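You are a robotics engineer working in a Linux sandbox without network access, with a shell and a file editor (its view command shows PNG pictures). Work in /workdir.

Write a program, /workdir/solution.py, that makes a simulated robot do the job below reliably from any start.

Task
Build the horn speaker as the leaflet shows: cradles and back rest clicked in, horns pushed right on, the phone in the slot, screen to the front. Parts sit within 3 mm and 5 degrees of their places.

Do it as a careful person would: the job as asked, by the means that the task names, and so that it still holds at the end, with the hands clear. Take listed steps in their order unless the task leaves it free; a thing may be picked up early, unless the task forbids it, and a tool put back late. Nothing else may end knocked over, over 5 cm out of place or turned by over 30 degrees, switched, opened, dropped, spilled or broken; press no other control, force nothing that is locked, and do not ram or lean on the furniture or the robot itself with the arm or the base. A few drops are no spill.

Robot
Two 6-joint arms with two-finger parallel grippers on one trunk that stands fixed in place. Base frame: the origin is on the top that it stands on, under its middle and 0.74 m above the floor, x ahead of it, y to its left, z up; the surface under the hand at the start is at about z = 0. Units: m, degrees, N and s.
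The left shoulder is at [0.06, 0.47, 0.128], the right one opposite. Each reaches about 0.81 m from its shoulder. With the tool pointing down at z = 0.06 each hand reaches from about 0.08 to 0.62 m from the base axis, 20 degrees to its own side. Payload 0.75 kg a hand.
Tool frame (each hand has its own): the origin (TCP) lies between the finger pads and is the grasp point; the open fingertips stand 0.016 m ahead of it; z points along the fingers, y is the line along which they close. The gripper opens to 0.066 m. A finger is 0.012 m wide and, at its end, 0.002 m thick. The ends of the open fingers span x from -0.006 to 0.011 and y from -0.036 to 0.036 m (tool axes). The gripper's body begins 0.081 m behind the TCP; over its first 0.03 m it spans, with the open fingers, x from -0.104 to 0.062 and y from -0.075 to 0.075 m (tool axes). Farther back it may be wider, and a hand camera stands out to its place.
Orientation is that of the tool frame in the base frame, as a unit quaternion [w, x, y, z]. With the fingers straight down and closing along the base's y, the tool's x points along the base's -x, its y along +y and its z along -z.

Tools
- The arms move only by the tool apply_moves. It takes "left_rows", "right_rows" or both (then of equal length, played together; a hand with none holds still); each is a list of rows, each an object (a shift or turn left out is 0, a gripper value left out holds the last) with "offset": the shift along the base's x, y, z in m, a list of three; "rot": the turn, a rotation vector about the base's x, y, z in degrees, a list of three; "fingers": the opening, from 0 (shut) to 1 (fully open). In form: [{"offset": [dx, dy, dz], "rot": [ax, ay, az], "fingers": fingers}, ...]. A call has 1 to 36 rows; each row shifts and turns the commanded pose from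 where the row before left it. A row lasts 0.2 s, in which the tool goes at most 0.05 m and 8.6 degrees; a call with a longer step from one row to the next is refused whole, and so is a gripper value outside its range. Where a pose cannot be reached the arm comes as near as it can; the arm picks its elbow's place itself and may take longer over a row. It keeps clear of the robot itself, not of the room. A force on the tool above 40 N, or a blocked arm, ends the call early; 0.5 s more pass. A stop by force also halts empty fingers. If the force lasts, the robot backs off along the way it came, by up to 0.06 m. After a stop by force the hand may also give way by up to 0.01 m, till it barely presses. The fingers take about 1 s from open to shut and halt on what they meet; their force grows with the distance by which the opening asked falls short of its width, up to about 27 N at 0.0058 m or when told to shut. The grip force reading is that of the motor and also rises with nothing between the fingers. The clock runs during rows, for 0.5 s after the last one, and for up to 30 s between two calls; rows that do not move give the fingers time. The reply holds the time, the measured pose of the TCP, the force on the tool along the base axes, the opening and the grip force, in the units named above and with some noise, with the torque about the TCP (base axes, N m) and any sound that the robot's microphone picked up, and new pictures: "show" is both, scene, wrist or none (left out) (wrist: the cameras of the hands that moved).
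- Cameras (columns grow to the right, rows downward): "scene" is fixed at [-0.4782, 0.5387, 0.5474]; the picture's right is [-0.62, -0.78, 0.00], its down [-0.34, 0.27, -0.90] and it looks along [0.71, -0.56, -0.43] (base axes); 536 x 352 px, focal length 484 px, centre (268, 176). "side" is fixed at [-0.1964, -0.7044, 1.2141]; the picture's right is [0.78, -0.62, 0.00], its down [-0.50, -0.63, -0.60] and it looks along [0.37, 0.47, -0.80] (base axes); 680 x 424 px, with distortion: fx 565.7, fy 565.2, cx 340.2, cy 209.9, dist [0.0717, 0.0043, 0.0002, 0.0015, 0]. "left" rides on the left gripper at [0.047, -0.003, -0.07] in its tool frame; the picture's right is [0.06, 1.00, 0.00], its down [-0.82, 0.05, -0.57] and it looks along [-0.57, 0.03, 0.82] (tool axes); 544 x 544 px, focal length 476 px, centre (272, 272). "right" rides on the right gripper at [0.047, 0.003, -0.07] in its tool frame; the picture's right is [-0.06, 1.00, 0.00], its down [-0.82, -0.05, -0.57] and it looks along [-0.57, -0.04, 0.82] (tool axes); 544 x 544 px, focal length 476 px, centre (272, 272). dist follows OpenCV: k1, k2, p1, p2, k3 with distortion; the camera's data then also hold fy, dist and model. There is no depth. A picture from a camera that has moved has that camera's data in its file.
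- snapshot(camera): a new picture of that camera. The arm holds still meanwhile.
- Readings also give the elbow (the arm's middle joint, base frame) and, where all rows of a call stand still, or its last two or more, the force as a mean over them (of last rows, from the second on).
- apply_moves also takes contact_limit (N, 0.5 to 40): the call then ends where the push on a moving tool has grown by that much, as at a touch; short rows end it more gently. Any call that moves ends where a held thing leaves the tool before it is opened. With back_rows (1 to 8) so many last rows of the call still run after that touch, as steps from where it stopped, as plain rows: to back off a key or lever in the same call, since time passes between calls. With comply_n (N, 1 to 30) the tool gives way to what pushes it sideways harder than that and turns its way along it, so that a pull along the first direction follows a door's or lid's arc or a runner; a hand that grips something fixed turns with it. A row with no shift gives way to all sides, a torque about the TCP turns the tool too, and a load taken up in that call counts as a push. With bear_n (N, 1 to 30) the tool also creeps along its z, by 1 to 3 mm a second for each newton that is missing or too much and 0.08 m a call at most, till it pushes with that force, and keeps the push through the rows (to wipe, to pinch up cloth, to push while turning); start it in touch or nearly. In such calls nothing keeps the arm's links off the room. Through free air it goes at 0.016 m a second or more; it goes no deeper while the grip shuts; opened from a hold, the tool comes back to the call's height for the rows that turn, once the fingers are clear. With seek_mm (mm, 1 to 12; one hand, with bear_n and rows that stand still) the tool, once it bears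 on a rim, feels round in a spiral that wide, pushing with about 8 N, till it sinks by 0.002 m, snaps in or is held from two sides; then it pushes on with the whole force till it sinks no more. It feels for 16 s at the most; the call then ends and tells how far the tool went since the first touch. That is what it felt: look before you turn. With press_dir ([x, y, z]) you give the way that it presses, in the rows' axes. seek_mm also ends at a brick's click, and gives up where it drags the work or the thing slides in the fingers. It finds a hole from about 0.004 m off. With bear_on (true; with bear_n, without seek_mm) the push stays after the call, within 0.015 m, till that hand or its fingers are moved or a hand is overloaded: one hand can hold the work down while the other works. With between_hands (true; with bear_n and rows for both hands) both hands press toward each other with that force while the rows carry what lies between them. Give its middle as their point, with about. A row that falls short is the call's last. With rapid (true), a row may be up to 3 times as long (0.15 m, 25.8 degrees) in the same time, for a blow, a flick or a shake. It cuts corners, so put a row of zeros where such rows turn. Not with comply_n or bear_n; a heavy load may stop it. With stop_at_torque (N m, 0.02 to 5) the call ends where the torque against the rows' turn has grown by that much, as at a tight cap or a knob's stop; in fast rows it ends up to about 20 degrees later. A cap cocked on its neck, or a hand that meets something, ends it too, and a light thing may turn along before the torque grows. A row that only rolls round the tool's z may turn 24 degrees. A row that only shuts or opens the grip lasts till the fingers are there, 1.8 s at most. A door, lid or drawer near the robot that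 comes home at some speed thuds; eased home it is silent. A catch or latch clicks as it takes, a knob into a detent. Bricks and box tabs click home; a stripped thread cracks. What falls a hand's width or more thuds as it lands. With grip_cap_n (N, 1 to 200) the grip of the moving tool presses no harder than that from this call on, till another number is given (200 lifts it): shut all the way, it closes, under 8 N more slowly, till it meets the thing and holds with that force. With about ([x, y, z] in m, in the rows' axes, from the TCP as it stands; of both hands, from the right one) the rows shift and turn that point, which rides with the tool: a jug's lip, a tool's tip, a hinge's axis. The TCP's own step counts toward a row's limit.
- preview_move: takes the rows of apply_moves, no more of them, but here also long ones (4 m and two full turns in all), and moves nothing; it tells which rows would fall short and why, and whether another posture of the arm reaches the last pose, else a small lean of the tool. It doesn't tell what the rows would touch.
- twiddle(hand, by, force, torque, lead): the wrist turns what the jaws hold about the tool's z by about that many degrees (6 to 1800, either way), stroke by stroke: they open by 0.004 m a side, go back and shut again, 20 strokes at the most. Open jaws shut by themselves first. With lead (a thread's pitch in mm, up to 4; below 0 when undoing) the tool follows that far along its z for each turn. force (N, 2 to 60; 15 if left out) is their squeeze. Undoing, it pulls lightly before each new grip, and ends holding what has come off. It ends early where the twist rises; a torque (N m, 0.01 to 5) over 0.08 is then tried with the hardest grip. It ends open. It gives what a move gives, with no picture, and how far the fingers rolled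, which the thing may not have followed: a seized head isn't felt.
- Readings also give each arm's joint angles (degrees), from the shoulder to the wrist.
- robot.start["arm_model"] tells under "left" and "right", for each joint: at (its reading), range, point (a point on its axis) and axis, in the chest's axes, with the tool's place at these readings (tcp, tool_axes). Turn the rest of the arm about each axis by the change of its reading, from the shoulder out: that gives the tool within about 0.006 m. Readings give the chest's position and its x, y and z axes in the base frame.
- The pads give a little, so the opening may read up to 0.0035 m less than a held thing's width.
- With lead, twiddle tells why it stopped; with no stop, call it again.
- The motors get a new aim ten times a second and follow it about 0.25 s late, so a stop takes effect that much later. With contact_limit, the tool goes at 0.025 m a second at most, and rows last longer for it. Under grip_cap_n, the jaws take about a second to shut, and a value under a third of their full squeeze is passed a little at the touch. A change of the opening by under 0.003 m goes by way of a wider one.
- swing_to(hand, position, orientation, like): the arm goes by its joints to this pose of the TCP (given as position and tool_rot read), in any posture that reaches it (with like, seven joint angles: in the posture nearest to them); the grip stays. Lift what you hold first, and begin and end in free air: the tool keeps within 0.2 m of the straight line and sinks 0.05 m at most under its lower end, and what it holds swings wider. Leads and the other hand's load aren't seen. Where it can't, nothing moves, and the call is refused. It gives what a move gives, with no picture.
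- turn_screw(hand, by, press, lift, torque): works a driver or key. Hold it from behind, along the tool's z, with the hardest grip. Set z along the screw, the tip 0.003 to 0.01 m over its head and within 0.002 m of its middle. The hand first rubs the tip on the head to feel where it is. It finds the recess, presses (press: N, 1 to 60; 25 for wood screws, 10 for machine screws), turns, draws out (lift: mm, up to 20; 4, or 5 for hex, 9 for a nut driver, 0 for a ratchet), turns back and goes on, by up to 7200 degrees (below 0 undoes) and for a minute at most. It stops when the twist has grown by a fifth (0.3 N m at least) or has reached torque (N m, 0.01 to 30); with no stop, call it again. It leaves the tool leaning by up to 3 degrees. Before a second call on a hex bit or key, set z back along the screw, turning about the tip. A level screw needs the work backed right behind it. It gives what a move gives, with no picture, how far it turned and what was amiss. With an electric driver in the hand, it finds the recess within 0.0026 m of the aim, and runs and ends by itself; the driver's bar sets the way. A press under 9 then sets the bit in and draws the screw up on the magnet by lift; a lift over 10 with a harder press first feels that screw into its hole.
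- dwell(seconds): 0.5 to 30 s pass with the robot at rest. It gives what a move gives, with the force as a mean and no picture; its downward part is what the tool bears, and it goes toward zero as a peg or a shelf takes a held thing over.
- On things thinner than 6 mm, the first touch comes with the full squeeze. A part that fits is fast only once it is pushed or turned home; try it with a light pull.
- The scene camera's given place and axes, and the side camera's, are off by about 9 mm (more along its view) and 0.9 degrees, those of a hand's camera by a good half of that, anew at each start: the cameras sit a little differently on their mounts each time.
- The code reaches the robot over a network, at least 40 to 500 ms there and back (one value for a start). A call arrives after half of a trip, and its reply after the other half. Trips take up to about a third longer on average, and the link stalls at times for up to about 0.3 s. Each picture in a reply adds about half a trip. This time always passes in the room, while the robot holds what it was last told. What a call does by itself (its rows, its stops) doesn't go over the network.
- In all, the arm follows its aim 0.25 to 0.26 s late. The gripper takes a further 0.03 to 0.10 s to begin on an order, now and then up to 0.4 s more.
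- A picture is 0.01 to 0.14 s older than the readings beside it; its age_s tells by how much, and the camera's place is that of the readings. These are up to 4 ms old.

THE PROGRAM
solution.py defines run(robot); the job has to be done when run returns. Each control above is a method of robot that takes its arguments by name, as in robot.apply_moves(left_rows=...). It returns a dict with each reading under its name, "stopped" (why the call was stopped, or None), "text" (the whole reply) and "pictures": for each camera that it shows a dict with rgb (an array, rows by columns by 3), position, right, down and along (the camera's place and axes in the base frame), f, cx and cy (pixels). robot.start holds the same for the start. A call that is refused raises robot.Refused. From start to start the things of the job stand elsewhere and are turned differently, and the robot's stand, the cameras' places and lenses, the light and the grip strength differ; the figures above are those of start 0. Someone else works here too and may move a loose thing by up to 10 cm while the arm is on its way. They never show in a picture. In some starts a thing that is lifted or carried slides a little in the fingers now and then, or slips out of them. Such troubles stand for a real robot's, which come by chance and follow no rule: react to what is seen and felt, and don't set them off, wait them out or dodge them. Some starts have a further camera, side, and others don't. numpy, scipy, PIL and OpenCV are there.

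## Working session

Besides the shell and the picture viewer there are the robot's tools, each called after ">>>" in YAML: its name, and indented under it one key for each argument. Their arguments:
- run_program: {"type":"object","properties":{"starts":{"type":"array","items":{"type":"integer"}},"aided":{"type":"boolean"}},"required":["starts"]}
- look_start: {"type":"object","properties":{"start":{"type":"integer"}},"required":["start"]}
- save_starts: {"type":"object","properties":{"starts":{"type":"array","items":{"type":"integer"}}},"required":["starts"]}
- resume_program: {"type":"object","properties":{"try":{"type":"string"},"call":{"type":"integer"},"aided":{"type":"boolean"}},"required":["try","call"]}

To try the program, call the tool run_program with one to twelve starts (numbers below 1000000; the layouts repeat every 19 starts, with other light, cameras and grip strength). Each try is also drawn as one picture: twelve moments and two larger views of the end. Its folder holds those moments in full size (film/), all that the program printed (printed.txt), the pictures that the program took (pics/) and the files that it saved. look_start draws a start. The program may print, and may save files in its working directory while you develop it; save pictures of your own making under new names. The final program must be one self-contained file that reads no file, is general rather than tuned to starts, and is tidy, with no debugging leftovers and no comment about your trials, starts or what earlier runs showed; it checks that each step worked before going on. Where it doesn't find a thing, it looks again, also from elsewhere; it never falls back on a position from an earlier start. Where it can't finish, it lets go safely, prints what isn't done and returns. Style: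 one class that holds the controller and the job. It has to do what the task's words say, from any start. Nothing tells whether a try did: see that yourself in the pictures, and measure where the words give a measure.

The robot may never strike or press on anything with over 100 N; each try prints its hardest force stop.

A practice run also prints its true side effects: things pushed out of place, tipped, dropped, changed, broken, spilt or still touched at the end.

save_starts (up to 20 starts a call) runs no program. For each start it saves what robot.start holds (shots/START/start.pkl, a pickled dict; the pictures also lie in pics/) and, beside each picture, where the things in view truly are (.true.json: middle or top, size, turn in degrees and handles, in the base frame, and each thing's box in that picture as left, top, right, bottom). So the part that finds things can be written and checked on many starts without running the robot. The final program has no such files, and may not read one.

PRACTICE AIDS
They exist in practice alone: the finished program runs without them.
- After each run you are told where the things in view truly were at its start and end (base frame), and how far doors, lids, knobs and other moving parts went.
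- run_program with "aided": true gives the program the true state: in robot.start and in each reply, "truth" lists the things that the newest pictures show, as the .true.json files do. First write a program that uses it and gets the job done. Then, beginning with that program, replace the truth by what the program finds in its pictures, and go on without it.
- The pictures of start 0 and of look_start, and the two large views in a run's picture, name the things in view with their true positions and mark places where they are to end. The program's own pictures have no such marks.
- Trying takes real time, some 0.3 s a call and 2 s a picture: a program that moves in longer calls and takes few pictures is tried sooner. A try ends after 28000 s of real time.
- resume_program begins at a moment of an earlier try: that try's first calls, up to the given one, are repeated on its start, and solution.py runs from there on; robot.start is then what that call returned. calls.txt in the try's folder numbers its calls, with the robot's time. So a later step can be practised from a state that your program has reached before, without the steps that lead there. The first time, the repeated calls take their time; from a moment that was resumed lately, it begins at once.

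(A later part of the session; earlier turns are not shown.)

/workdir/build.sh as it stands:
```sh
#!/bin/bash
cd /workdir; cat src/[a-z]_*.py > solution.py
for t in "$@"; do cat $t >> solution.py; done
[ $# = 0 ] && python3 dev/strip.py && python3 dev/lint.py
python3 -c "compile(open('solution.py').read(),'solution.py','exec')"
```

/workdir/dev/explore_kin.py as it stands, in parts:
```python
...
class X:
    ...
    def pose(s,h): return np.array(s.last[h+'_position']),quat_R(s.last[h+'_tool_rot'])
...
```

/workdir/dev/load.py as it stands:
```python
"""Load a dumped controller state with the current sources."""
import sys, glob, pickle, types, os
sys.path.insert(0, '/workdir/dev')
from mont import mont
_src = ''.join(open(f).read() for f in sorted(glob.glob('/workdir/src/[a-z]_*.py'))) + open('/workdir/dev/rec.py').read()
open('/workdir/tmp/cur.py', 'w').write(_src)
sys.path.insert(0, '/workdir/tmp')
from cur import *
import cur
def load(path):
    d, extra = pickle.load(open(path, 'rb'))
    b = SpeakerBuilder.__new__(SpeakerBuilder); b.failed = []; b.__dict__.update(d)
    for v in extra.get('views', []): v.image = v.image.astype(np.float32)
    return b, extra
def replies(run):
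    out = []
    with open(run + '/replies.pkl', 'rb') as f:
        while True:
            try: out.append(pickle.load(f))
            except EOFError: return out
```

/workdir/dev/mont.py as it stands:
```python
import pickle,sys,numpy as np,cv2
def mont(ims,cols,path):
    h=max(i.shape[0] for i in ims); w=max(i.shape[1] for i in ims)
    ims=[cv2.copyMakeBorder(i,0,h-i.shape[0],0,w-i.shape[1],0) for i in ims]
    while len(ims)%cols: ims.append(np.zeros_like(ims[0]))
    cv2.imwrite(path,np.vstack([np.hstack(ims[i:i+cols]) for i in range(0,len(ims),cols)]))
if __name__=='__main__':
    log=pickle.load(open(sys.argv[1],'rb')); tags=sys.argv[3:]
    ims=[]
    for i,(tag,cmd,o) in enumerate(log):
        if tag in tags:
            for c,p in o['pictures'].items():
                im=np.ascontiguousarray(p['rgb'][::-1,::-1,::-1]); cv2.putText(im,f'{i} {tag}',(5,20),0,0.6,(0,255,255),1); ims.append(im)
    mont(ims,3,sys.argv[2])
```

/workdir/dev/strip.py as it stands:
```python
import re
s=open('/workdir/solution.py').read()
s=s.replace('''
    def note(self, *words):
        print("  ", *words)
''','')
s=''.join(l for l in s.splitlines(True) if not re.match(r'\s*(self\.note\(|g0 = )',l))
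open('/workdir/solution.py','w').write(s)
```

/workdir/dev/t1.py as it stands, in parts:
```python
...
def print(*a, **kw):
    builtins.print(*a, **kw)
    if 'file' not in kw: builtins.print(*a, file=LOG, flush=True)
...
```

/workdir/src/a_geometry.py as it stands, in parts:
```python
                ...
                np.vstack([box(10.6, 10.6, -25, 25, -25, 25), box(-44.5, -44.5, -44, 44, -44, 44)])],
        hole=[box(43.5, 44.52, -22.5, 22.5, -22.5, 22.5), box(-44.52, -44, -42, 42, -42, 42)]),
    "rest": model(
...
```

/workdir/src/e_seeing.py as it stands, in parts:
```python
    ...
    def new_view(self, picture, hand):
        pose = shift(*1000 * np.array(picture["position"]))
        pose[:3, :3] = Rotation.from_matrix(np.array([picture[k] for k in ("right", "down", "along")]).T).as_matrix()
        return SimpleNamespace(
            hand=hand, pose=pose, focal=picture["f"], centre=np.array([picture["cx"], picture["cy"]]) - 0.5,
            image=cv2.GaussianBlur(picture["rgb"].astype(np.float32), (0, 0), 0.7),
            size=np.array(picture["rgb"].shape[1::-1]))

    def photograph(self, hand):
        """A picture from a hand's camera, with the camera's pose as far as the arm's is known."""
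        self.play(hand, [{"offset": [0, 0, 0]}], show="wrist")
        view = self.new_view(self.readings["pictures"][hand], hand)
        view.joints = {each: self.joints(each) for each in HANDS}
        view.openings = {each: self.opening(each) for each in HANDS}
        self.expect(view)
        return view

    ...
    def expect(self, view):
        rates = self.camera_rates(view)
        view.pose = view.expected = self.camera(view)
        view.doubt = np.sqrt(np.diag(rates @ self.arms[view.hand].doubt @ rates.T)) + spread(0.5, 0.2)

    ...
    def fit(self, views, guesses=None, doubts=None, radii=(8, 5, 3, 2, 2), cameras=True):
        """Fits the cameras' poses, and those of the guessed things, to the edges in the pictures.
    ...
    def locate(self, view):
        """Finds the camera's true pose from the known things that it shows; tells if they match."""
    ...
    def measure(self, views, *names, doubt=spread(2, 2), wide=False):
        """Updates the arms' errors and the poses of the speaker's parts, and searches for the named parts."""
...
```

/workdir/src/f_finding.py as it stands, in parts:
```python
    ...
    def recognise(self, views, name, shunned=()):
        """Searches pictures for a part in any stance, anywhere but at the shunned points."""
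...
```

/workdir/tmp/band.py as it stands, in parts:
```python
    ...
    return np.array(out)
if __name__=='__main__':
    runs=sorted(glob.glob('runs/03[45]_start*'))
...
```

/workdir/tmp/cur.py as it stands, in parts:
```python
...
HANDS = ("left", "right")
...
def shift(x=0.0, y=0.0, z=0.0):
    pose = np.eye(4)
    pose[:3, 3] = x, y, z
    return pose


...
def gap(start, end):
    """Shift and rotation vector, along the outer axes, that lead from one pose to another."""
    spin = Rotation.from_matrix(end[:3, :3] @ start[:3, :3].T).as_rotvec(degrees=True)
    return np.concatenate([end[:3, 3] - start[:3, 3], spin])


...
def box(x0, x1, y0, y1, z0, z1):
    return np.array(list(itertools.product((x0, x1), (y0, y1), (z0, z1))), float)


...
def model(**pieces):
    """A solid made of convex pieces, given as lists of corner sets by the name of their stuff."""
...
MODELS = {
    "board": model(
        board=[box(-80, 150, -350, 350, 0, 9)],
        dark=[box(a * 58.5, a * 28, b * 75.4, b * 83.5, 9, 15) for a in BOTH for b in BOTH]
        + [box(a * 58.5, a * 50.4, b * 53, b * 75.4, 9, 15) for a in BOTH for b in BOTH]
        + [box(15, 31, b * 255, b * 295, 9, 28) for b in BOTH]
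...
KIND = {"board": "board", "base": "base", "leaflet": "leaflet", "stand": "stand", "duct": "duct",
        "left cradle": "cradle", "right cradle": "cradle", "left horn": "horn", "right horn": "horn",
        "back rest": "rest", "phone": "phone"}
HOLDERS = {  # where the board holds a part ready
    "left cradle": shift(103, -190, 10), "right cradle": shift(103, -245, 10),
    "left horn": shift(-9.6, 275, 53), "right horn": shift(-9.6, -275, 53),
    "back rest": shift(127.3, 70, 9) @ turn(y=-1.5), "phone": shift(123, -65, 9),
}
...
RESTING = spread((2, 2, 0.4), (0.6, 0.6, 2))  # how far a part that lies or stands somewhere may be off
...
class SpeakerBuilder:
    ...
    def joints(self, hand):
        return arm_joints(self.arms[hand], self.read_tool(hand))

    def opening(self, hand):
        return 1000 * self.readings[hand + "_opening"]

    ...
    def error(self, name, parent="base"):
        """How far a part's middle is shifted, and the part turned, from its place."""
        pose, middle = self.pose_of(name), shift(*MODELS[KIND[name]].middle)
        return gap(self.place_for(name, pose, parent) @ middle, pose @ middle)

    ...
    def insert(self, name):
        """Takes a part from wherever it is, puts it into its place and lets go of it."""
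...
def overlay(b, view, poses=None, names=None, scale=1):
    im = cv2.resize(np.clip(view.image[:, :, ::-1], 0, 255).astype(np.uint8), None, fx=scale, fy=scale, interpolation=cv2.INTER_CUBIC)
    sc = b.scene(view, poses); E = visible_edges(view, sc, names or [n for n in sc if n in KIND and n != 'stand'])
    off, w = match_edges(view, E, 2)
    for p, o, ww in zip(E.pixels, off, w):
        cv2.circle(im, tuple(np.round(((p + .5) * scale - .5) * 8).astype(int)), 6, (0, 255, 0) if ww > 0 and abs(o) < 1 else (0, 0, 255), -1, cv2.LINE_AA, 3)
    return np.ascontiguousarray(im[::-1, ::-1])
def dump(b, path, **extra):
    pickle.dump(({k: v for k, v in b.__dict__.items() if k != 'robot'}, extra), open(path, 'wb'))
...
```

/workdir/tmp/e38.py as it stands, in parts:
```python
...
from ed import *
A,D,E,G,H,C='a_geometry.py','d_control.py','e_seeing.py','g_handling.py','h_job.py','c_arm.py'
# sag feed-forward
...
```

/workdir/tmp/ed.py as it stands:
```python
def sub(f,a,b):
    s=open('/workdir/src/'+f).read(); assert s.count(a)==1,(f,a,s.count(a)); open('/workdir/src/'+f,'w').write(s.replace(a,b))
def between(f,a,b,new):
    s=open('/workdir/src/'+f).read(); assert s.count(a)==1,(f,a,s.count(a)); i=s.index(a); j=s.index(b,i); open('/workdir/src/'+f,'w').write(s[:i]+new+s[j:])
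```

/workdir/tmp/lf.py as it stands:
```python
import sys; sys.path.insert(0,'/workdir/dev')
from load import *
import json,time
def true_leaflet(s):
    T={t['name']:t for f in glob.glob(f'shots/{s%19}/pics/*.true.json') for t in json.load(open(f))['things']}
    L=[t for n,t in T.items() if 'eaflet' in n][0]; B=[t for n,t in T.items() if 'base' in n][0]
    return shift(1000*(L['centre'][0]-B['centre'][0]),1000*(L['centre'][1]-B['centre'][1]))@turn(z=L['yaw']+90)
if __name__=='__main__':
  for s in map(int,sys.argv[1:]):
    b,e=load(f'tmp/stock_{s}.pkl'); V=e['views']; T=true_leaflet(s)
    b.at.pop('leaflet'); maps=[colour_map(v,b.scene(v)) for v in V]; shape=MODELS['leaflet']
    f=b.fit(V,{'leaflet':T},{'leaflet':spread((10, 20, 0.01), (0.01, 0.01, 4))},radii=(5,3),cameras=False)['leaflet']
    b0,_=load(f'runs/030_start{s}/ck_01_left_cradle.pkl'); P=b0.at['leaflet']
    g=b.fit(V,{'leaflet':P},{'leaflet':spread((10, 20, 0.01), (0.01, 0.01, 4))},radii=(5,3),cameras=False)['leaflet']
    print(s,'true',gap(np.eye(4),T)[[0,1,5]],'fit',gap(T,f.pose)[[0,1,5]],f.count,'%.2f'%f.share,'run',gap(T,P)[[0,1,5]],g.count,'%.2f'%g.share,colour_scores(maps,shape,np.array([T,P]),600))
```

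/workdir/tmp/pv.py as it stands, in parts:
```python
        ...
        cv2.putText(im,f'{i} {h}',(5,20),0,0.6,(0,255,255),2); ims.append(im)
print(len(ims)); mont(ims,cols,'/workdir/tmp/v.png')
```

```bash
cd /workdir && cat > tmp/hb.py <<'EOF'
import sys; sys.path.insert(0,'/workdir/dev')
from load import *
def views_of(b,R,a,z):
    out=[]
    for n in range(a,z):
        o=R[n][2]
        for hand,p in (o.get('pictures') or {}).items():
            b.readings=o; v=b.new_view(p,hand); v.joints={h:b.joints(h) for h in HANDS}; v.openings={h:b.opening(h) for h in HANDS}
            b.expect(v); b.locate(v); v.n=n; out.append(v)
    return out
if __name__=='__main__':
    b,e=load('runs/039_start39/ck_17_right_horn.pkl'); R=replies('runs/039_start39')
    V=views_of(b,R,379-212,439-212)
    print(len(V),[(v.n,v.hand[0],v.found) for v in V])
    b2,_=load('runs/039_start39/ck_20_right_horn.pkl')
    truth=shift(-20.44,-269.54,43.22)
    pickle.dump(({k:v for k,v in b.__dict__.items()},dict(views=V)),open('tmp/hb39.pkl','wb'))
    ims=[cv2.resize(np.clip(v.image[::-1,::-1,::-1],0,255).astype(np.uint8),(300,300)) for v in V[:12]]
    cv2.imwrite('tmp/v.png',np.vstack([np.hstack(ims[i:i+4]) for i in (0,4,8)]))
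EOF
python3 tmp/hb.py
```

```text
28 [(167, 'l', np.True_), (170, 'r', np.True_), (172, 'r', np.True_), (174, 'r', np.True_), (176, 'r', np.True_), (178, 'r', np.True_), (180, 'r', np.True_), (182, 'r', np.True_), (184, 'r', np.True_), (186, 'r', np.True_), (188, 'r', np.True_), (190, 'r', np.True_), (192, 'r', np.True_), (194, 'r', np.True_), (196, 'r', np.True_), (198, 'r', np.True_), (200, 'r', np.True_), (202, 'l', np.True_), (204, 'l', np.True_), (207, 'r', np.True_), (209, 'r', np.True_), (211, 'l', np.True_), (213, 'l', np.True_), (216, 'r', np.True_), (218, 'r', np.True_), (220, 'l', np.True_), (222, 'l', np.False_), (225, 'l', np.True_)]
```

View /workdir/tmp/v.png

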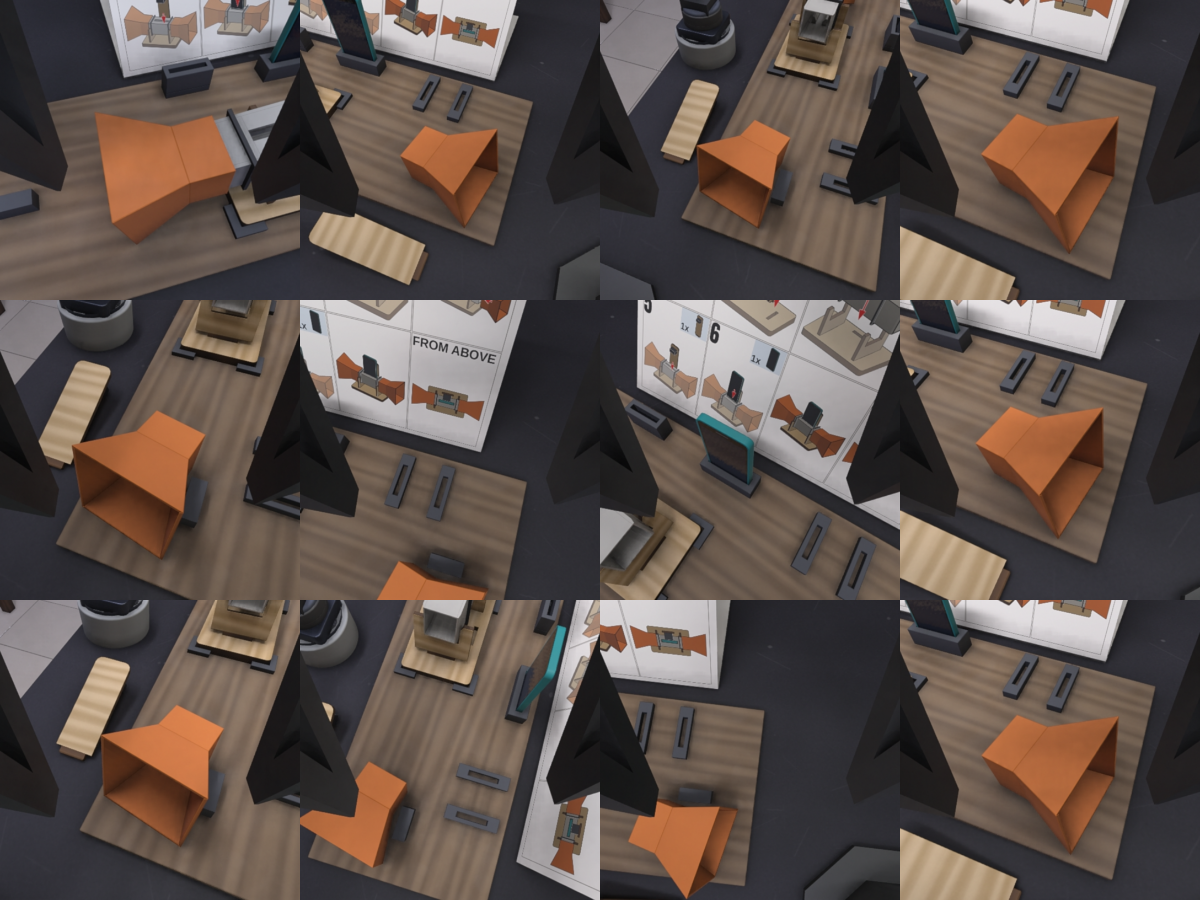

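```bash
cd /workdir && cat > tmp/hb2.py <<'EOF'
import sys; sys.path.insert(0,'/workdir/dev'); sys.path.insert(0,'/workdir/tmp')
from load import *
b,e=load('tmp/hb39.pkl'); V=e['views']
body=[box(10.6, 44.5, -25, 25, -25, 25), np.vstack([box(10.6, 10.6, -25, 25, -25, 25), box(-44.5, -44.5, -44, 44, -44, 44)])]
neck,mouth=box(43.5, 44.52, -22.5, 22.5, -22.5, 22.5), box(-44.52, -44, -42, 42, -42, 42)
var={'old':model(orange=body,hole=[neck,mouth]),'nomouth':model(orange=body,hole=[neck]),'plain':model(orange=body)}
for k,m in var.items():
    MODELS['horn']=m; t=time.time(); out=[]
    for sel in ([1,2],[1,2,3,4],[3,4],[7,8],[1,2,3,4,5,6,7,8],[9,10,11]):
        f=b.recognise([V[i] for i in sel],'right horn'); out.append('%.2f/%.1f%s'%(f.share,f.colour,'*' if f.sure else ''))
    print(k,out,f.pose[:3,3].round(1),'%.0f s'%(time.time()-t))
    if f.sure: cv2.imwrite('tmp/v_%s.png'%k,np.hstack([overlay(b,V[i],{'right horn':f.pose},scale=1) for i in (3,4)]))
EOF
python3 tmp/hb2.py
```

```text
old ['0.27/1.3', '0.14/2.7', '0.54/1.2', '0.15/1.3', '0.59/4.0*', '0.59/2.1*'] [ -20.  -269.6   42.5] 18 s
nomouth ['0.76/2.2*', '0.72/4.2*', '0.70/1.9*', '0.79/2.0*', '0.73/6.7*', '0.68/3.0*'] [ -20.  -269.5   42.8] 17 s
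plain ['0.76/2.1*', '0.72/4.2*', '0.69/2.0*', '0.79/2.1*', '0.73/6.6*', '0.68/2.8*'] [ -20.  -269.5   42.8] 18 s
```

```bash
cd /workdir && cat > tmp/hb3.py <<'EOF'
import sys; sys.path.insert(0,'/workdir/dev'); sys.path.insert(0,'/workdir/tmp')
from load import *
from hb import views_of
body=[box(10.6, 44.5, -25, 25, -25, 25), np.vstack([box(10.6, 10.6, -25, 25, -25, 25), box(-44.5, -44.5, -44, 44, -44, 44)])]
neck,mouth=box(43.5, 44.52, -22.5, 22.5, -22.5, 22.5), box(-44.52, -44, -42, 42, -42, 42)
var={'old':model(orange=body,hole=[neck,mouth]),'nomouth':model(orange=body,hole=[neck])}
for run in ('037_start61','037_start62','037_start67','037_start69'):
    R=replies('runs/'+run)
    for k,m in var.items():
        MODELS['horn']=m
        b,e=load(glob.glob(f'runs/{run}/ck_*_end.pkl')[0]); n=e['n']
        idx=[i for i in range(n-25,n+1) if R[i][2].get('pictures')][-4:]
        V=views_of(b,R,idx[0],idx[-1]+1); f=b.measure(V)
        print(run,k,*['%s %.2f'%(b.error(h),f[h].share) for h in ('left horn','right horn')])
    for k,m in var.items():
        MODELS['horn']=m
        b,e=load(glob.glob(f'runs/{run}/ck_01*.pkl')[0]); V=views_of(b,R,1,e['n'])
        print('   stock',k,*['%s %.2f'%(gap(HOLDERS[h],x.pose),x.share) for h in ('left horn','right horn') for x in [b.fit(V,{h:HOLDERS[h]},{h:RESTING},cameras=False)[h]]])
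EOF
python3 tmp/hb3.py
```

```text
037_start61 old [ 0.04  0.08 -0.55 -0.45 -0.15  0.19] 0.78 [ 0.88 -1.02 -1.22  2.37  0.02  0.06] 0.79
037_start61 nomouth [ 0.04  0.08 -0.55 -0.45 -0.15  0.19] 0.78 [ 0.88 -1.02 -1.22  2.37  0.02  0.06] 0.79
   stock old [ 0.09  0.04 -0.04  0.12 -0.23 -0.01] 0.85 [ 0.1   0.1   0.02 -0.02 -0.2  -0.12] 0.66
   stock nomouth [ 0.09  0.04 -0.04  0.12 -0.23 -0.01] 0.85 [ 0.1   0.1   0.02 -0.02 -0.2  -0.12] 0.66
037_start62 old [-0.29  0.76 -1.16 -2.17 -0.15  0.24] 0.82 [ 0.6  -0.61 -1.01  1.82  0.05  0.12] 0.81
037_start62 nomouth [-0.29  0.76 -1.16 -2.17 -0.16  0.24] 0.82 [ 0.6  -0.61 -1.01  1.82  0.05  0.12] 0.81
   stock old [ 0.02  0.14 -0.07  0.26 -0.2  -0.03] 0.84 [ 0.08  0.05  0.01  0.   -0.22 -0.14] 0.64
   stock nomouth [ 0.02  0.14 -0.07  0.26 -0.2  -0.03] 0.84 [ 0.08  0.05  0.01  0.   -0.22 -0.14] 0.64
037_start67 old [-1.14 -0.15 -0.31  0.03 -0.04  0.13] 0.81 [-0.94 -0.74 -1.18  2.07  0.04 -0.18] 0.82
037_start67 nomouth [-1.14 -0.15 -0.31  0.03 -0.04  0.13] 0.81 [-0.94 -0.74 -1.18  2.07  0.04 -0.18] 0.82
   stock old [ 0.07  0.04  0.04  0.18 -0.16 -0.09] 0.84 [ 0.14 -0.01 -0.05 -0.03 -0.19 -0.08] 0.66
   stock nomouth [ 0.07  0.04  0.04  0.18 -0.16 -0.09] 0.84 [ 0.14 -0.01 -0.05 -0.03 -0.19 -0.08] 0.66
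037_start69 old [ 0.48  0.86 -1.26 -2.49 -0.06  0.57] 0.76 [ 1.13 -0.55 -0.94  1.61 -0.04  0.17] 0.81
037_start69 nomouth [ 0.48  0.86 -1.26 -2.49 -0.06  0.57] 0.76 [ 1.13 -0.55 -0.94  1.61 -0.04  0.17] 0.81
   stock old [ 0.08  0.04  0.17  0.01 -0.12  0.08] 0.76 [ 0.17  0.02 -0.    0.04 -0.29  0.06] 0.85
   stock nomouth [ 0.08  0.04  0.17  0.01 -0.12  0.08] 0.76 [ 0.17  0.02 -0.    0.04 -0.29  0.06] 0.85
```

```bash
cd /workdir && python3 - <<'EOF'
import sys; sys.path.insert(0,'/workdir/tmp')
from ed import *
sub('a_geometry.py',"hole=[box(43.5, 44.52, -22.5, 22.5, -22.5, 22.5), box(-44.52, -44, -42, 42, -42, 42)]),","hole=[box(43.5, 44.52, -22.5, 22.5, -22.5, 22.5)]),")
EOF
cat > tmp/slips.py <<'EOF'
import glob,re,collections,sys
d=collections.defaultdict(list)
for f in sorted(glob.glob('/workdir/runs/0[3-9]*/')):
    r=f.split('/')[-2]; n=int(r[:3]); s=int(r.split('start')[1])
    if n<int(sys.argv[1]) or 38<=n<=41: continue
    try: L=open(f+'notes.txt').read().splitlines()
    except: L=open(f+'printed.txt').read().splitlines()
    ev=[];ck=''
    for l in L:
        if 'checkpoint' in l: ck=l.split('checkpoint')[1].split()[0][3:]
        if l.strip().startswith('present'):
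            g=[float(x) for x in re.findall(r'\[([^\]]*)\]',l)[0].split()]
            if max(map(abs,g[:3]))>4 or max(map(abs,g[3:]))>6: ev.append('%s:%.0fmm/%.0fd'%(ck,max(map(abs,g[:3])),max(map(abs,g[3:]))))
        if 'slipped' in l: ev.append(ck+':SLIP')
    d[s].append((n,ev))
for s in sorted(d):
    if any(e for _,e in d[s]): print(s,d[s])
print('quiet',[s for s in sorted(d) if not any(e for _,e in d[s])])
EOF
python3 tmp/slips.py 30 | cut -c1-250
```

```text
0 [(30, ['back_rest:10mm/1d'])]
1 [(30, []), (31, ['phone:4mm/1d'])]
6 [(30, ['duct:SLIP', 'duct:5mm/0d', 'right_horn:SLIP', 'phone:9mm/2d'])]
8 [(30, ['left_cradle:SLIP'])]
11 [(30, ['left_horn:SLIP', 'left_horn:SLIP', 'phone:SLIP']), (31, ['right_horn:16mm/15d'])]
14 [(30, ['duct:4mm/1d', 'back_rest:4mm/2d']), (31, ['duct:4mm/0d', 'phone:SLIP'])]
15 [(30, ['left_cradle:5mm/1d'])]
19 [(33, []), (36, ['phone:4mm/1d'])]
22 [(33, ['phone:7mm/3d'])]
25 [(33, ['duct:10mm/0d', 'right_horn:21mm/1d'])]
26 [(34, ['left_cradle:5mm/1d', 'right_cradle:4mm/0d'])]
27 [(33, ['left_cradle:4mm/0d', 'phone:6mm/3d'])]
28 [(34, ['right_horn:41mm/97d']), (35, []), (36, ['duct:5mm/0d'])]
29 [(34, ['back_rest:9mm/4d', 'back_rest:SLIP', 'back_rest:5mm/3d', 'back_rest:5mm/0d'])]
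30 [(34, []), (35, ['left_cradle:7mm/1d', 'left_horn:SLIP']), (36, [])]
31 [(33, ['left_cradle:SLIP', 'duct:SLIP'])]
35 [(34, ['left_cradle:8mm/0d', 'right_horn:18mm/0d', 'back_rest:9mm/4d', 'phone:4mm/1d'])]
37 [(34, ['left_horn:SLIP', 'phone:SLIP'])]
38 [(35, ['left_cradle:7mm/1d', 'right_cradle:SLIP'])]
39 [(35, ['right_horn:52mm/119d']), (36, [])]
40 [(35, ['duct:5mm/0d', 'phone:4mm/0d'])]
41 [(35, ['phone:14mm/2d'])]
43 [(35, ['left_cradle:7mm/1d', 'duct:5mm/0d'])]
46 [(35, ['right_horn:23mm/35d'])]
48 [(36, ['duct:17mm/0d'])]
53 [(34, ['left_cradle:6mm/1d', 'duct:5mm/0d', 'right_horn:SLIP', 'back_rest:9mm/4d', 'phone:13mm/0d'])]
54 [(36, ['back_rest:7mm/4d'])]
55 [(36, ['left_cradle:SLIP', 'back_rest:6mm/1d'])]
56 [(36, ['phone:4mm/1d'])]
65 [(37, ['phone:7mm/1d'])]
68 [(37, ['duct:SLIP', 'duct:SLIP', 'right_horn:SLIP'])]
69 [(37, ['phone:6mm/3d'])]
quiet [7, 10, 13, 16, 17, 18, 20, 21, 23, 24, 32, 33, 34, 36, 42, 44, 45, 47, 49, 50, 51, 52, 57, 58, 59, 60, 61, 62, 63, 64, 66, 67]
```

```bash
cd /workdir && ./build.sh dev/rec.py dev/t1.py
```

```text
(no output)
```

>>> run_program:
  starts: [6,8,11,14,25,29,31,35,37,38,46,53]

```text
start 6: the program ran to its end; ended at 1288 s after 418 calls; force stops 0; side effects: none; picture: runs/042_start6/film.png
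truly, at the start (base frame, m): grey sound duct middle [0.249, 0.222, 0.035], turned -17.0 degrees; orange horn middle [0.171, 0.33, 0.053], turned -90.0 degrees; orange horn middle [0.171, -0.22, 0.053], turned -90.0 degrees; teal phone middle [0.303, -0.01, 0.071], turned -90.0 degrees; notched cradle middle [0.283, -0.135, 0.04], turned -90.0 degrees; notched cradle middle [0.283, -0.19, 0.04], turned -90.0 degrees; padded back rest middle [0.293, 0.125, 0.073], turned -90.0 degrees; speaker leaflet middle [0.481, 0.106, 0.133], turned -94.0 degrees; speaker parts board middle [0.215, 0.055, 0.022], turned -90.0 degrees; slotted speaker base middle [0.18, 0.055, 0.015], turned -90.0 degrees
truly, at the end (base frame, m): grey sound duct middle [0.18, 0.053, 0.069], turned -90.0 degrees; orange horn middle [0.18, 0.144, 0.068], turned 180.0 degrees; orange horn middle [0.18, -0.038, 0.068], turned 0.0 degrees; teal phone middle [0.181, 0.052, 0.112], turned -90.0 degrees; notched cradle middle [0.18, 0.097, 0.043], turned 90.0 degrees; notched cradle middle [0.18, 0.011, 0.043], turned -90.0 degrees; padded back rest middle [0.202, 0.054, 0.076], turned -90.0 degrees; speaker leaflet middle [0.481, 0.106, 0.133], turned -94.0 degrees; slotted speaker base middle [0.18, 0.054, 0.015], turned -90.0 degrees; speaker parts board middle [0.215, 0.054, 0.022], turned -90.0 degrees
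Trying again: the left horn isn't where it was.
The horn speaker is built.

start 8: the program ran to its end; ended at 956 s after 371 calls; force stops 0; side effects: none; picture: runs/042_start8/film.png
truly, at the start (base frame, m): grey sound duct middle [0.261, 0.24, 0.035], turned -90.0 degrees; orange horn middle [0.17, 0.23, 0.053], turned -90.0 degrees; orange horn middle [0.171, -0.32, 0.053], turned -90.0 degrees; teal phone middle [0.303, -0.11, 0.071], turned -90.0 degrees; notched cradle middle [0.283, -0.235, 0.04], turned -90.0 degrees; notched cradle middle [0.283, -0.29, 0.04], turned -90.0 degrees; padded back rest middle [0.293, 0.025, 0.073], turned -90.0 degrees; speaker parts board middle [0.215, -0.045, 0.022], turned -90.0 degrees; speaker leaflet middle [0.48, -0.022, 0.133], turned -95.0 degrees; slotted speaker base middle [0.18, -0.045, 0.015], turned -90.0 degrees
truly, at the end (base frame, m): grey sound duct middle [0.18, -0.046, 0.069], turned -90.0 degrees; orange horn middle [0.18, 0.047, 0.068], turned -180.0 degrees; orange horn middle [0.18, -0.136, 0.068], turned 0.0 degrees; teal phone middle [0.18, -0.047, 0.112], turned -90.0 degrees; notched cradle middle [0.18, -0.002, 0.043], turned -90.0 degrees; notched cradle middle [0.18, -0.088, 0.043], turned -90.0 degrees; padded back rest middle [0.202, -0.045, 0.076], turned -90.0 degrees; slotted speaker base middle [0.18, -0.045, 0.015], turned -90.0 degrees; speaker parts board middle [0.215, -0.045, 0.022], turned -90.0 degrees; speaker leaflet middle [0.48, -0.022, 0.133], turned -95.0 degrees
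The horn speaker is built.

start 11: the program ran to its end; ended at 1137 s after 409 calls; force stops 0; side effects: none; picture: runs/042_start11/film.png
truly, at the start (base frame, m): grey sound duct middle [0.367, 0.221, 0.031], turned -11.0 degrees; orange horn middle [0.171, 0.23, 0.053], turned -90.0 degrees; orange horn middle [0.171, -0.32, 0.053], turned -90.0 degrees; teal phone middle [0.303, -0.11, 0.071], turned -90.0 degrees; notched cradle middle [0.283, -0.235, 0.04], turned -90.0 degrees; notched cradle middle [0.283, -0.29, 0.04], turned -90.0 degrees; padded back rest middle [0.293, 0.025, 0.073], turned -90.0 degrees; speaker leaflet middle [0.477, -0.053, 0.133], turned -93.0 degrees; speaker parts board middle [0.215, -0.045, 0.022], turned -90.0 degrees; slotted speaker base middle [0.18, -0.045, 0.015], turned -90.0 degrees
truly, at the end (base frame, m): grey sound duct middle [0.181, -0.044, 0.069], turned -90.0 degrees; orange horn middle [0.18, 0.047, 0.068], turned -180.0 degrees; orange horn middle [0.181, -0.136, 0.068], turned 0.0 degrees; teal phone middle [0.181, -0.043, 0.112], turned -89.0 degrees; notched cradle middle [0.18, -0.001, 0.043], turned -90.0 degrees; notched cradle middle [0.18, -0.087, 0.043], turned -90.0 degrees; padded back rest middle [0.202, -0.044, 0.076], turned -90.0 degrees; slotted speaker base middle [0.18, -0.044, 0.015], turned -90.0 degrees; speaker parts board middle [0.215, -0.044, 0.022], turned -90.0 degrees; speaker leaflet middle [0.477, -0.053, 0.133], turned -93.0 degrees
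   STOP 36 stopped in row 12 (right hand): the held thing left the tool; the commanded pose is now the measured
   HEARD 36 thud
Trying again: the left cradle slipped out of the fingers.
   STOP 162 stopped in row 8 (left hand): the held thing left the tool; the commanded pose is now the measured o
Trying again: the left horn slipped out of the fingers.
The horn speaker is built.

start 14: the program ran to its end; ended at 958 s after 385 calls; force stops 0; side effects: none; picture: runs/042_start14/film.png
truly, at the start (base frame, m): grey sound duct middle [0.351, 0.354, 0.031], turned 140.0 degrees; orange horn middle [0.171, 0.33, 0.053], turned -90.0 degrees; orange horn middle [0.171, -0.22, 0.053], turned -90.0 degrees; teal phone middle [0.303, -0.01, 0.071], turned -90.0 degrees; notched cradle middle [0.283, -0.135, 0.04], turned -90.0 degrees; notched cradle middle [0.283, -0.19, 0.04], turned -90.0 degrees; padded back rest middle [0.293, 0.125, 0.073], turned -90.0 degrees; speaker parts board middle [0.215, 0.055, 0.022], turned -90.0 degrees; slotted speaker base middle [0.18, 0.055, 0.015], turned -90.0 degrees; speaker leaflet middle [0.475, -0.016, 0.133], turned -87.0 degrees
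truly, at the end (base frame, m): grey sound duct middle [0.18, 0.054, 0.069], turned 90.0 degrees; orange horn middle [0.18, 0.147, 0.068], turned -180.0 degrees; orange horn middle [0.179, -0.036, 0.068], turned 0.0 degrees; teal phone middle [0.179, 0.055, 0.112], turned -90.0 degrees; notched cradle middle [0.18, 0.098, 0.043], turned 90.0 degrees; notched cradle middle [0.18, 0.012, 0.043], turned -90.0 degrees; padded back rest middle [0.202, 0.055, 0.076], turned -90.0 degrees; slotted speaker base middle [0.18, 0.055, 0.015], turned -90.0 degrees; speaker parts board middle [0.215, 0.055, 0.022], turned -90.0 degrees
The horn speaker is built.

start 25: the program ran to its end; ended at 1022 s after 394 calls; force stops 0; side effects: none; picture: runs/042_start25/film.png
truly, at the start (base frame, m): grey sound duct middle [0.249, 0.222, 0.035], turned -17.0 degrees; orange horn middle [0.171, 0.33, 0.053], turned -90.0 degrees; orange horn middle [0.171, -0.22, 0.053], turned -90.0 degrees; teal phone middle [0.303, -0.01, 0.071], turned -90.0 degrees; notched cradle middle [0.283, -0.135, 0.04], turned -90.0 degrees; notched cradle middle [0.283, -0.19, 0.04], turned -90.0 degrees; padded back rest middle [0.293, 0.125, 0.073], turned -90.0 degrees; speaker leaflet middle [0.481, 0.106, 0.133], turned -94.0 degrees; speaker parts board middle [0.215, 0.055, 0.022], turned -90.0 degrees; slotted speaker base middle [0.18, 0.055, 0.015], turned -90.0 degrees
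truly, at the end (base frame, m): grey sound duct middle [0.179, 0.054, 0.069], turned -90.0 degrees; orange horn middle [0.179, 0.145, 0.068], turned -180.0 degrees; orange horn middle [0.18, -0.036, 0.068], turned 0.0 degrees; teal phone middle [0.179, 0.054, 0.112], turned -90.0 degrees; notched cradle middle [0.179, 0.098, 0.043], turned 90.0 degrees; notched cradle middle [0.18, 0.012, 0.043], turned -90.0 degrees; padded back rest middle [0.202, 0.055, 0.076], turned -90.0 degrees; speaker leaflet middle [0.481, 0.106, 0.133], turned -94.0 degrees; slotted speaker base middle [0.18, 0.055, 0.015], turned -90.0 degrees; speaker parts board middle [0.215, 0.055, 0.022], turned -90.0 degrees
The horn speaker is built.

start 29: the program ran to its end; ended at 999 s after 383 calls; force stops 0; side effects: none; picture: runs/042_start29/film.png
truly, at the start (base frame, m): grey sound duct middle [0.297, 0.223, 0.035], turned 100.0 degrees; orange horn middle [0.171, 0.23, 0.053], turned -90.0 degrees; orange horn middle [0.171, -0.32, 0.053], turned -90.0 degrees; teal phone middle [0.303, -0.11, 0.071], turned -90.0 degrees; notched cradle middle [0.283, -0.235, 0.04], turned -90.0 degrees; notched cradle middle [0.283, -0.29, 0.04], turned -90.0 degrees; padded back rest middle [0.293, 0.025, 0.073], turned -90.0 degrees; speaker leaflet middle [0.468, 0.029, 0.133], turned -84.0 degrees; speaker parts board middle [0.215, -0.045, 0.022], turned -90.0 degrees; slotted speaker base middle [0.18, -0.045, 0.015], turned -90.0 degrees
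truly, at the end (base frame, m): grey sound duct middle [0.18, -0.046, 0.069], turned 90.0 degrees; orange horn middle [0.18, 0.046, 0.068], turned -180.0 degrees; orange horn middle [0.179, -0.137, 0.068], turned 0.0 degrees; teal phone middle [0.179, -0.047, 0.112], turned -90.0 degrees; notched cradle middle [0.18, -0.002, 0.043], turned -90.0 degrees; notched cradle middle [0.18, -0.088, 0.043], turned -90.0 degrees; padded back rest middle [0.202, -0.045, 0.076], turned -90.0 degrees; slotted speaker base middle [0.18, -0.045, 0.015], turned -90.0 degrees; speaker parts board middle [0.215, -0.045, 0.022], turned -90.0 degrees; speaker leaflet middle [0.468, 0.029, 0.133], turned -84.0 degrees
Trying again: it can't be made out how the left horn sits in the fingers.
The horn speaker is built.

start 31: the program ran to its end; ended at 941 s after 329 calls; force stops 0; side effects: none; picture: runs/042_start31/film.png
truly, at the start (base frame, m): grey sound duct middle [0.293, 0.3, 0.035], turned -90.0 degrees; orange horn middle [0.171, 0.33, 0.053], turned -90.0 degrees; orange horn middle [0.171, -0.22, 0.053], turned -90.0 degrees; teal phone middle [0.303, -0.01, 0.071], turned -90.0 degrees; notched cradle middle [0.283, -0.135, 0.04], turned -90.0 degrees; notched cradle middle [0.283, -0.19, 0.04], turned -90.0 degrees; padded back rest middle [0.309, 0.088, 0.072], turned 94.0 degrees; speaker leaflet middle [0.484, 0.034, 0.133], turned -81.0 degrees; speaker parts board middle [0.215, 0.055, 0.022], turned -90.0 degrees; slotted speaker base middle [0.18, 0.055, 0.015], turned -90.0 degrees
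truly, at the end (base frame, m): grey sound duct middle [0.181, 0.055, 0.069], turned -90.0 degrees; orange horn middle [0.18, 0.147, 0.068], turned -180.0 degrees; orange horn middle [0.182, -0.036, 0.068], turned 0.0 degrees; teal phone middle [0.181, 0.055, 0.112], turned -89.0 degrees; notched cradle middle [0.18, 0.098, 0.043], turned 90.0 degrees; notched cradle middle [0.18, 0.012, 0.043], turned -90.0 degrees; padded back rest middle [0.202, 0.055, 0.076], turned -90.0 degrees; slotted speaker base middle [0.18, 0.055, 0.015], turned -90.0 degrees; speaker parts board middle [0.215, 0.055, 0.022], turned -90.0 degrees; speaker leaflet middle [0.484, 0.034, 0.133], turned -81.0 degrees
Trying again: the back rest isn't where it was.
The horn speaker is built.

start 35: the program ran to its end; ended at 985 s after 394 calls; force stops 0; side effects: none; picture: runs/042_start35/film.png
truly, at the start (base frame, m): grey sound duct middle [0.321, 0.359, 0.035], turned -43.0 degrees; orange horn middle [0.171, 0.33, 0.053], turned -90.0 degrees; orange horn middle [0.171, -0.22, 0.053], turned -90.0 degrees; teal phone middle [0.303, -0.01, 0.071], turned -90.0 degrees; notched cradle middle [0.283, -0.135, 0.04], turned -90.0 degrees; notched cradle middle [0.283, -0.19, 0.04], turned -90.0 degrees; padded back rest middle [0.312, 0.117, 0.034], turned 93.0 degrees; speaker leaflet middle [0.481, 0.042, 0.133], turned -96.0 degrees; speaker parts board middle [0.215, 0.055, 0.022], turned -90.0 degrees; slotted speaker base middle [0.18, 0.055, 0.015], turned -90.0 degrees
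truly, at the end (base frame, m): grey sound duct middle [0.18, 0.054, 0.069], turned -91.0 degrees; orange horn middle [0.181, 0.145, 0.068], turned -180.0 degrees; orange horn middle [0.179, -0.037, 0.068], turned 0.0 degrees; teal phone middle [0.181, 0.053, 0.112], turned -91.0 degrees; notched cradle middle [0.18, 0.097, 0.043], turned -90.0 degrees; notched cradle middle [0.18, 0.011, 0.043], turned -90.0 degrees; padded back rest middle [0.202, 0.054, 0.076], turned -91.0 degrees; slotted speaker base middle [0.18, 0.054, 0.015], turned -90.0 degrees; speaker parts board middle [0.215, 0.054, 0.022], turned -90.0 degrees; speaker leaflet middle [0.481, 0.042, 0.133], turned -96.0 degrees
The horn speaker is built.

start 37: the program ran to its end; ended at 1004 s after 383 calls; force stops 0; side effects: none; picture: runs/042_start37/film.png
truly, at the start (base frame, m): grey sound duct middle [0.242, 0.208, 0.035], turned -16.0 degrees; orange horn middle [0.171, 0.33, 0.053], turned -90.0 degrees; orange horn middle [0.171, -0.22, 0.053], turned -90.0 degrees; teal phone middle [0.303, -0.01, 0.071], turned -90.0 degrees; notched cradle middle [0.283, -0.135, 0.04], turned -90.0 degrees; notched cradle middle [0.283, -0.19, 0.04], turned -90.0 degrees; padded back rest middle [0.284, 0.077, 0.02], turned 57.0 degrees; speaker leaflet middle [0.462, -0.004, 0.133], turned -93.0 degrees; speaker parts board middle [0.215, 0.055, 0.022], turned -90.0 degrees; slotted speaker base middle [0.18, 0.055, 0.015], turned -90.0 degrees
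truly, at the end (base frame, m): grey sound duct middle [0.18, 0.054, 0.069], turned -90.0 degrees; orange horn middle [0.18, 0.146, 0.068], turned 180.0 degrees; orange horn middle [0.18, -0.036, 0.068], turned 0.0 degrees; teal phone middle [0.18, 0.054, 0.112], turned -90.0 degrees; notched cradle middle [0.18, 0.098, 0.043], turned -90.0 degrees; notched cradle middle [0.18, 0.012, 0.043], turned -90.0 degrees; padded back rest middle [0.202, 0.055, 0.076], turned -90.0 degrees; slotted speaker base middle [0.18, 0.055, 0.015], turned -90.0 degrees; speaker parts board middle [0.215, 0.055, 0.022], turned -90.0 degrees
The horn speaker is built.

start 38: the program ran to its end; ended at 1050 s after 410 calls; force stops 0; side effects: none; picture: runs/042_start38/film.png
truly, at the start (base frame, m): grey sound duct middle [0.413, 0.357, 0.026], turned 117.0 degrees; orange horn middle [0.171, 0.33, 0.053], turned -90.0 degrees; orange horn middle [0.171, -0.22, 0.053], turned -90.0 degrees; teal phone middle [0.303, -0.01, 0.071], turned -90.0 degrees; notched cradle middle [0.283, -0.135, 0.04], turned -90.0 degrees; notched cradle middle [0.283, -0.19, 0.04], turned -90.0 degrees; padded back rest middle [0.293, 0.125, 0.073], turned -90.0 degrees; speaker leaflet middle [0.475, -0.033, 0.133], turned -85.0 degrees; speaker parts board middle [0.215, 0.055, 0.022], turned -90.0 degrees; slotted speaker base middle [0.18, 0.055, 0.015], turned -90.0 degrees
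truly, at the end (base frame, m): grey sound duct middle [0.18, 0.055, 0.069], turned 90.0 degrees; orange horn middle [0.179, 0.146, 0.068], turned -180.0 degrees; orange horn middle [0.18, -0.035, 0.068], turned 0.0 degrees; teal phone middle [0.179, 0.056, 0.112], turned -89.0 degrees; notched cradle middle [0.18, 0.098, 0.043], turned 90.0 degrees; notched cradle middle [0.18, 0.012, 0.043], turned -90.0 degrees; padded back rest middle [0.202, 0.056, 0.076], turned -90.0 degrees; slotted speaker base middle [0.18, 0.055, 0.015], turned -90.0 degrees; speaker parts board middle [0.215, 0.055, 0.022], turned -90.0 degrees; speaker leaflet middle [0.475, -0.033, 0.133], turned -85.0 degrees
The horn speaker is built.

start 46: the program ran to its end; ended at 1046 s after 404 calls; force stops 0; side effects: none; picture: runs/042_start46/film.png
truly, at the start (base frame, m): grey sound duct middle [0.261, 0.24, 0.035], turned -90.0 degrees; orange horn middle [0.17, 0.23, 0.053], turned -90.0 degrees; orange horn middle [0.171, -0.32, 0.053], turned -90.0 degrees; teal phone middle [0.303, -0.11, 0.071], turned -90.0 degrees; notched cradle middle [0.283, -0.235, 0.04], turned -90.0 degrees; notched cradle middle [0.283, -0.29, 0.04], turned -90.0 degrees; padded back rest middle [0.293, 0.025, 0.073], turned -90.0 degrees; speaker leaflet middle [0.48, -0.022, 0.133], turned -95.0 degrees; speaker parts board middle [0.215, -0.045, 0.022], turned -90.0 degrees; slotted speaker base middle [0.18, -0.045, 0.015], turned -90.0 degrees
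truly, at the end (base frame, m): grey sound duct middle [0.181, -0.045, 0.069], turned -90.0 degrees; orange horn middle [0.181, 0.046, 0.068], turned -180.0 degrees; orange horn middle [0.181, -0.136, 0.068], turned 0.0 degrees; teal phone middle [0.182, -0.044, 0.112], turned -90.0 degrees; notched cradle middle [0.18, -0.003, 0.043], turned -90.0 degrees; notched cradle middle [0.181, -0.089, 0.043], turned -90.0 degrees; padded back rest middle [0.202, -0.046, 0.076], turned -90.0 degrees; slotted speaker base middle [0.18, -0.046, 0.015], turned -90.0 degrees; speaker parts board middle [0.215, -0.045, 0.022], turned -90.0 degrees; speaker leaflet middle [0.48, -0.022, 0.133], turned -95.0 degrees
The horn speaker is built.

start 53: the program ran to its end; ended at 931 s after 369 calls; force stops 0; side effects: none; picture: runs/042_start53/film.png
truly, at the start (base frame, m): grey sound duct middle [0.235, 0.166, 0.035], turned 14.0 degrees; orange horn middle [0.17, 0.28, 0.053], turned -90.0 degrees; orange horn middle [0.171, -0.27, 0.053], turned -90.0 degrees; teal phone middle [0.303, -0.06, 0.071], turned -90.0 degrees; notched cradle middle [0.283, -0.185, 0.04], turned -90.0 degrees; notched cradle middle [0.283, -0.24, 0.04], turned -90.0 degrees; padded back rest middle [0.304, 0.069, 0.033], turned -172.0 degrees; speaker leaflet middle [0.476, -0.017, 0.133], turned -93.0 degrees; speaker parts board middle [0.215, 0.005, 0.022], turned -90.0 degrees; slotted speaker base middle [0.18, 0.005, 0.015], turned -90.0 degrees
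truly, at the end (base frame, m): grey sound duct middle [0.18, 0.004, 0.069], turned -90.0 degrees; orange horn middle [0.18, 0.096, 0.068], turned 180.0 degrees; orange horn middle [0.18, -0.087, 0.068], turned 0.0 degrees; teal phone middle [0.181, 0.004, 0.112], turned -90.0 degrees; notched cradle middle [0.18, 0.048, 0.043], turned -90.0 degrees; notched cradle middle [0.18, -0.038, 0.043], turned -90.0 degrees; padded back rest middle [0.202, 0.004, 0.076], turned -90.0 degrees; slotted speaker base middle [0.18, 0.005, 0.015], turned -90.0 degrees; speaker parts board middle [0.215, 0.005, 0.022], turned -90.0 degrees
The horn speaker is built.
```

```bash
cd /workdir; cp -r src tmp/src_bak10; ls tmp/rs*.py; cat tmp/rs5.py 2>/dev/null || cat tmp/rs4.py 2>/dev/null; python3 -c "import mujoco" ; nproc; for r in 036_start39 037_start59 036_start54 036_start56 042_start53 033_start32 037_start69; do grep -h "found back rest\|hunt back rest" runs/$r/notes.txt runs/$r/printed.txt 2>/dev/null | head -1; done
```

```text
tmp/rs.py
tmp/rs2.py
tmp/rs3.py
tmp/rs4.py
import sys; sys.path.insert(0,'/workdir/dev')
from lf import *
D=pickle.load(open('tmp/rests.pkl','rb')); name='back rest'
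def desc(h): return '%s %.1f %s %s %s'%(h.hand,h.cost,carry(inverse(h.grasp.grip), PINCH[:3, 3]).round(1), inverse(h.grasp.grip)[:3, 2].round(1),h.opening) if h else None
for s in map(int,sys.argv[1:]):
    d=D[s]; b,_=load(f'runs/030_start13/ck_01_left_cradle.pkl'); t=time.time()
    b.footing=b.at['stand']=d['footing']; b.at['leaflet']=true_leaflet(s); b.at[name]=d['rest']; b.at['duct']=d['duct']
    hem=[n for n in PLACES if b.hemmed_in(n)]; print(s,hem,'%.0fs'%(time.time()-t))
    take=b.best_take(name); print('  take',desc(take))
    if hem:
        a=b.arms[take.hand]; a.part=name; a.grasp=new_grasp(take.grasp.grip,44); del b.at[name]
        h=b.free_spot(take.hand); print('  spot',carry(h.pose,(0,0,63)),h.pose[:3,2],h.pose[:3,0],desc(h),'%.0fs'%(time.time()-t)); a.part=None; b.at[name]=shift(z=-2)@h.pose
        print('  duct',desc(b.best_take('duct')),d['duct'][:3,3])
    for n in list(PLACES)[:5]: b.at[n]=PLACES[n]
    r=b.choose_route(name); print('  route',r and (desc(r[0]),desc(r[1])),'%.0fs'%(time.time()-t))
2
   found back rest [102.31  34.45  24.73] [0.84 0.49 0.25] 0.71 2.54 1280
   found back rest [108.95  15.95  19.6 ] [ 0.99 -0.    0.14] 0.87 2.80 1528
   found back rest [131.67  62.22  34.31] [ 0.93 -0.02 -0.38] 0.81 3.20 1605
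   found back rest [103.54  21.93  19.56] [ 0.99 -0.    0.14] 0.80 3.15 1559
   found back rest [124.5   64.04  32.84] [ 1.    0.02 -0.  ] 0.81 3.58 1621
   found back rest [ 96.2  -38.27  19.3 ] [ 0.93 -0.28  0.24] 0.90 2.57 1543
   found back rest [128.69  33.16  70.89] [ 0.03 -0.    1.  ] 0.89 1.34 1889
```

```bash
cd /workdir && python3 -c "
import mujoco; print(mujoco.__version__)" 2>&1 | tail -1
```

```text
3.10.0
```

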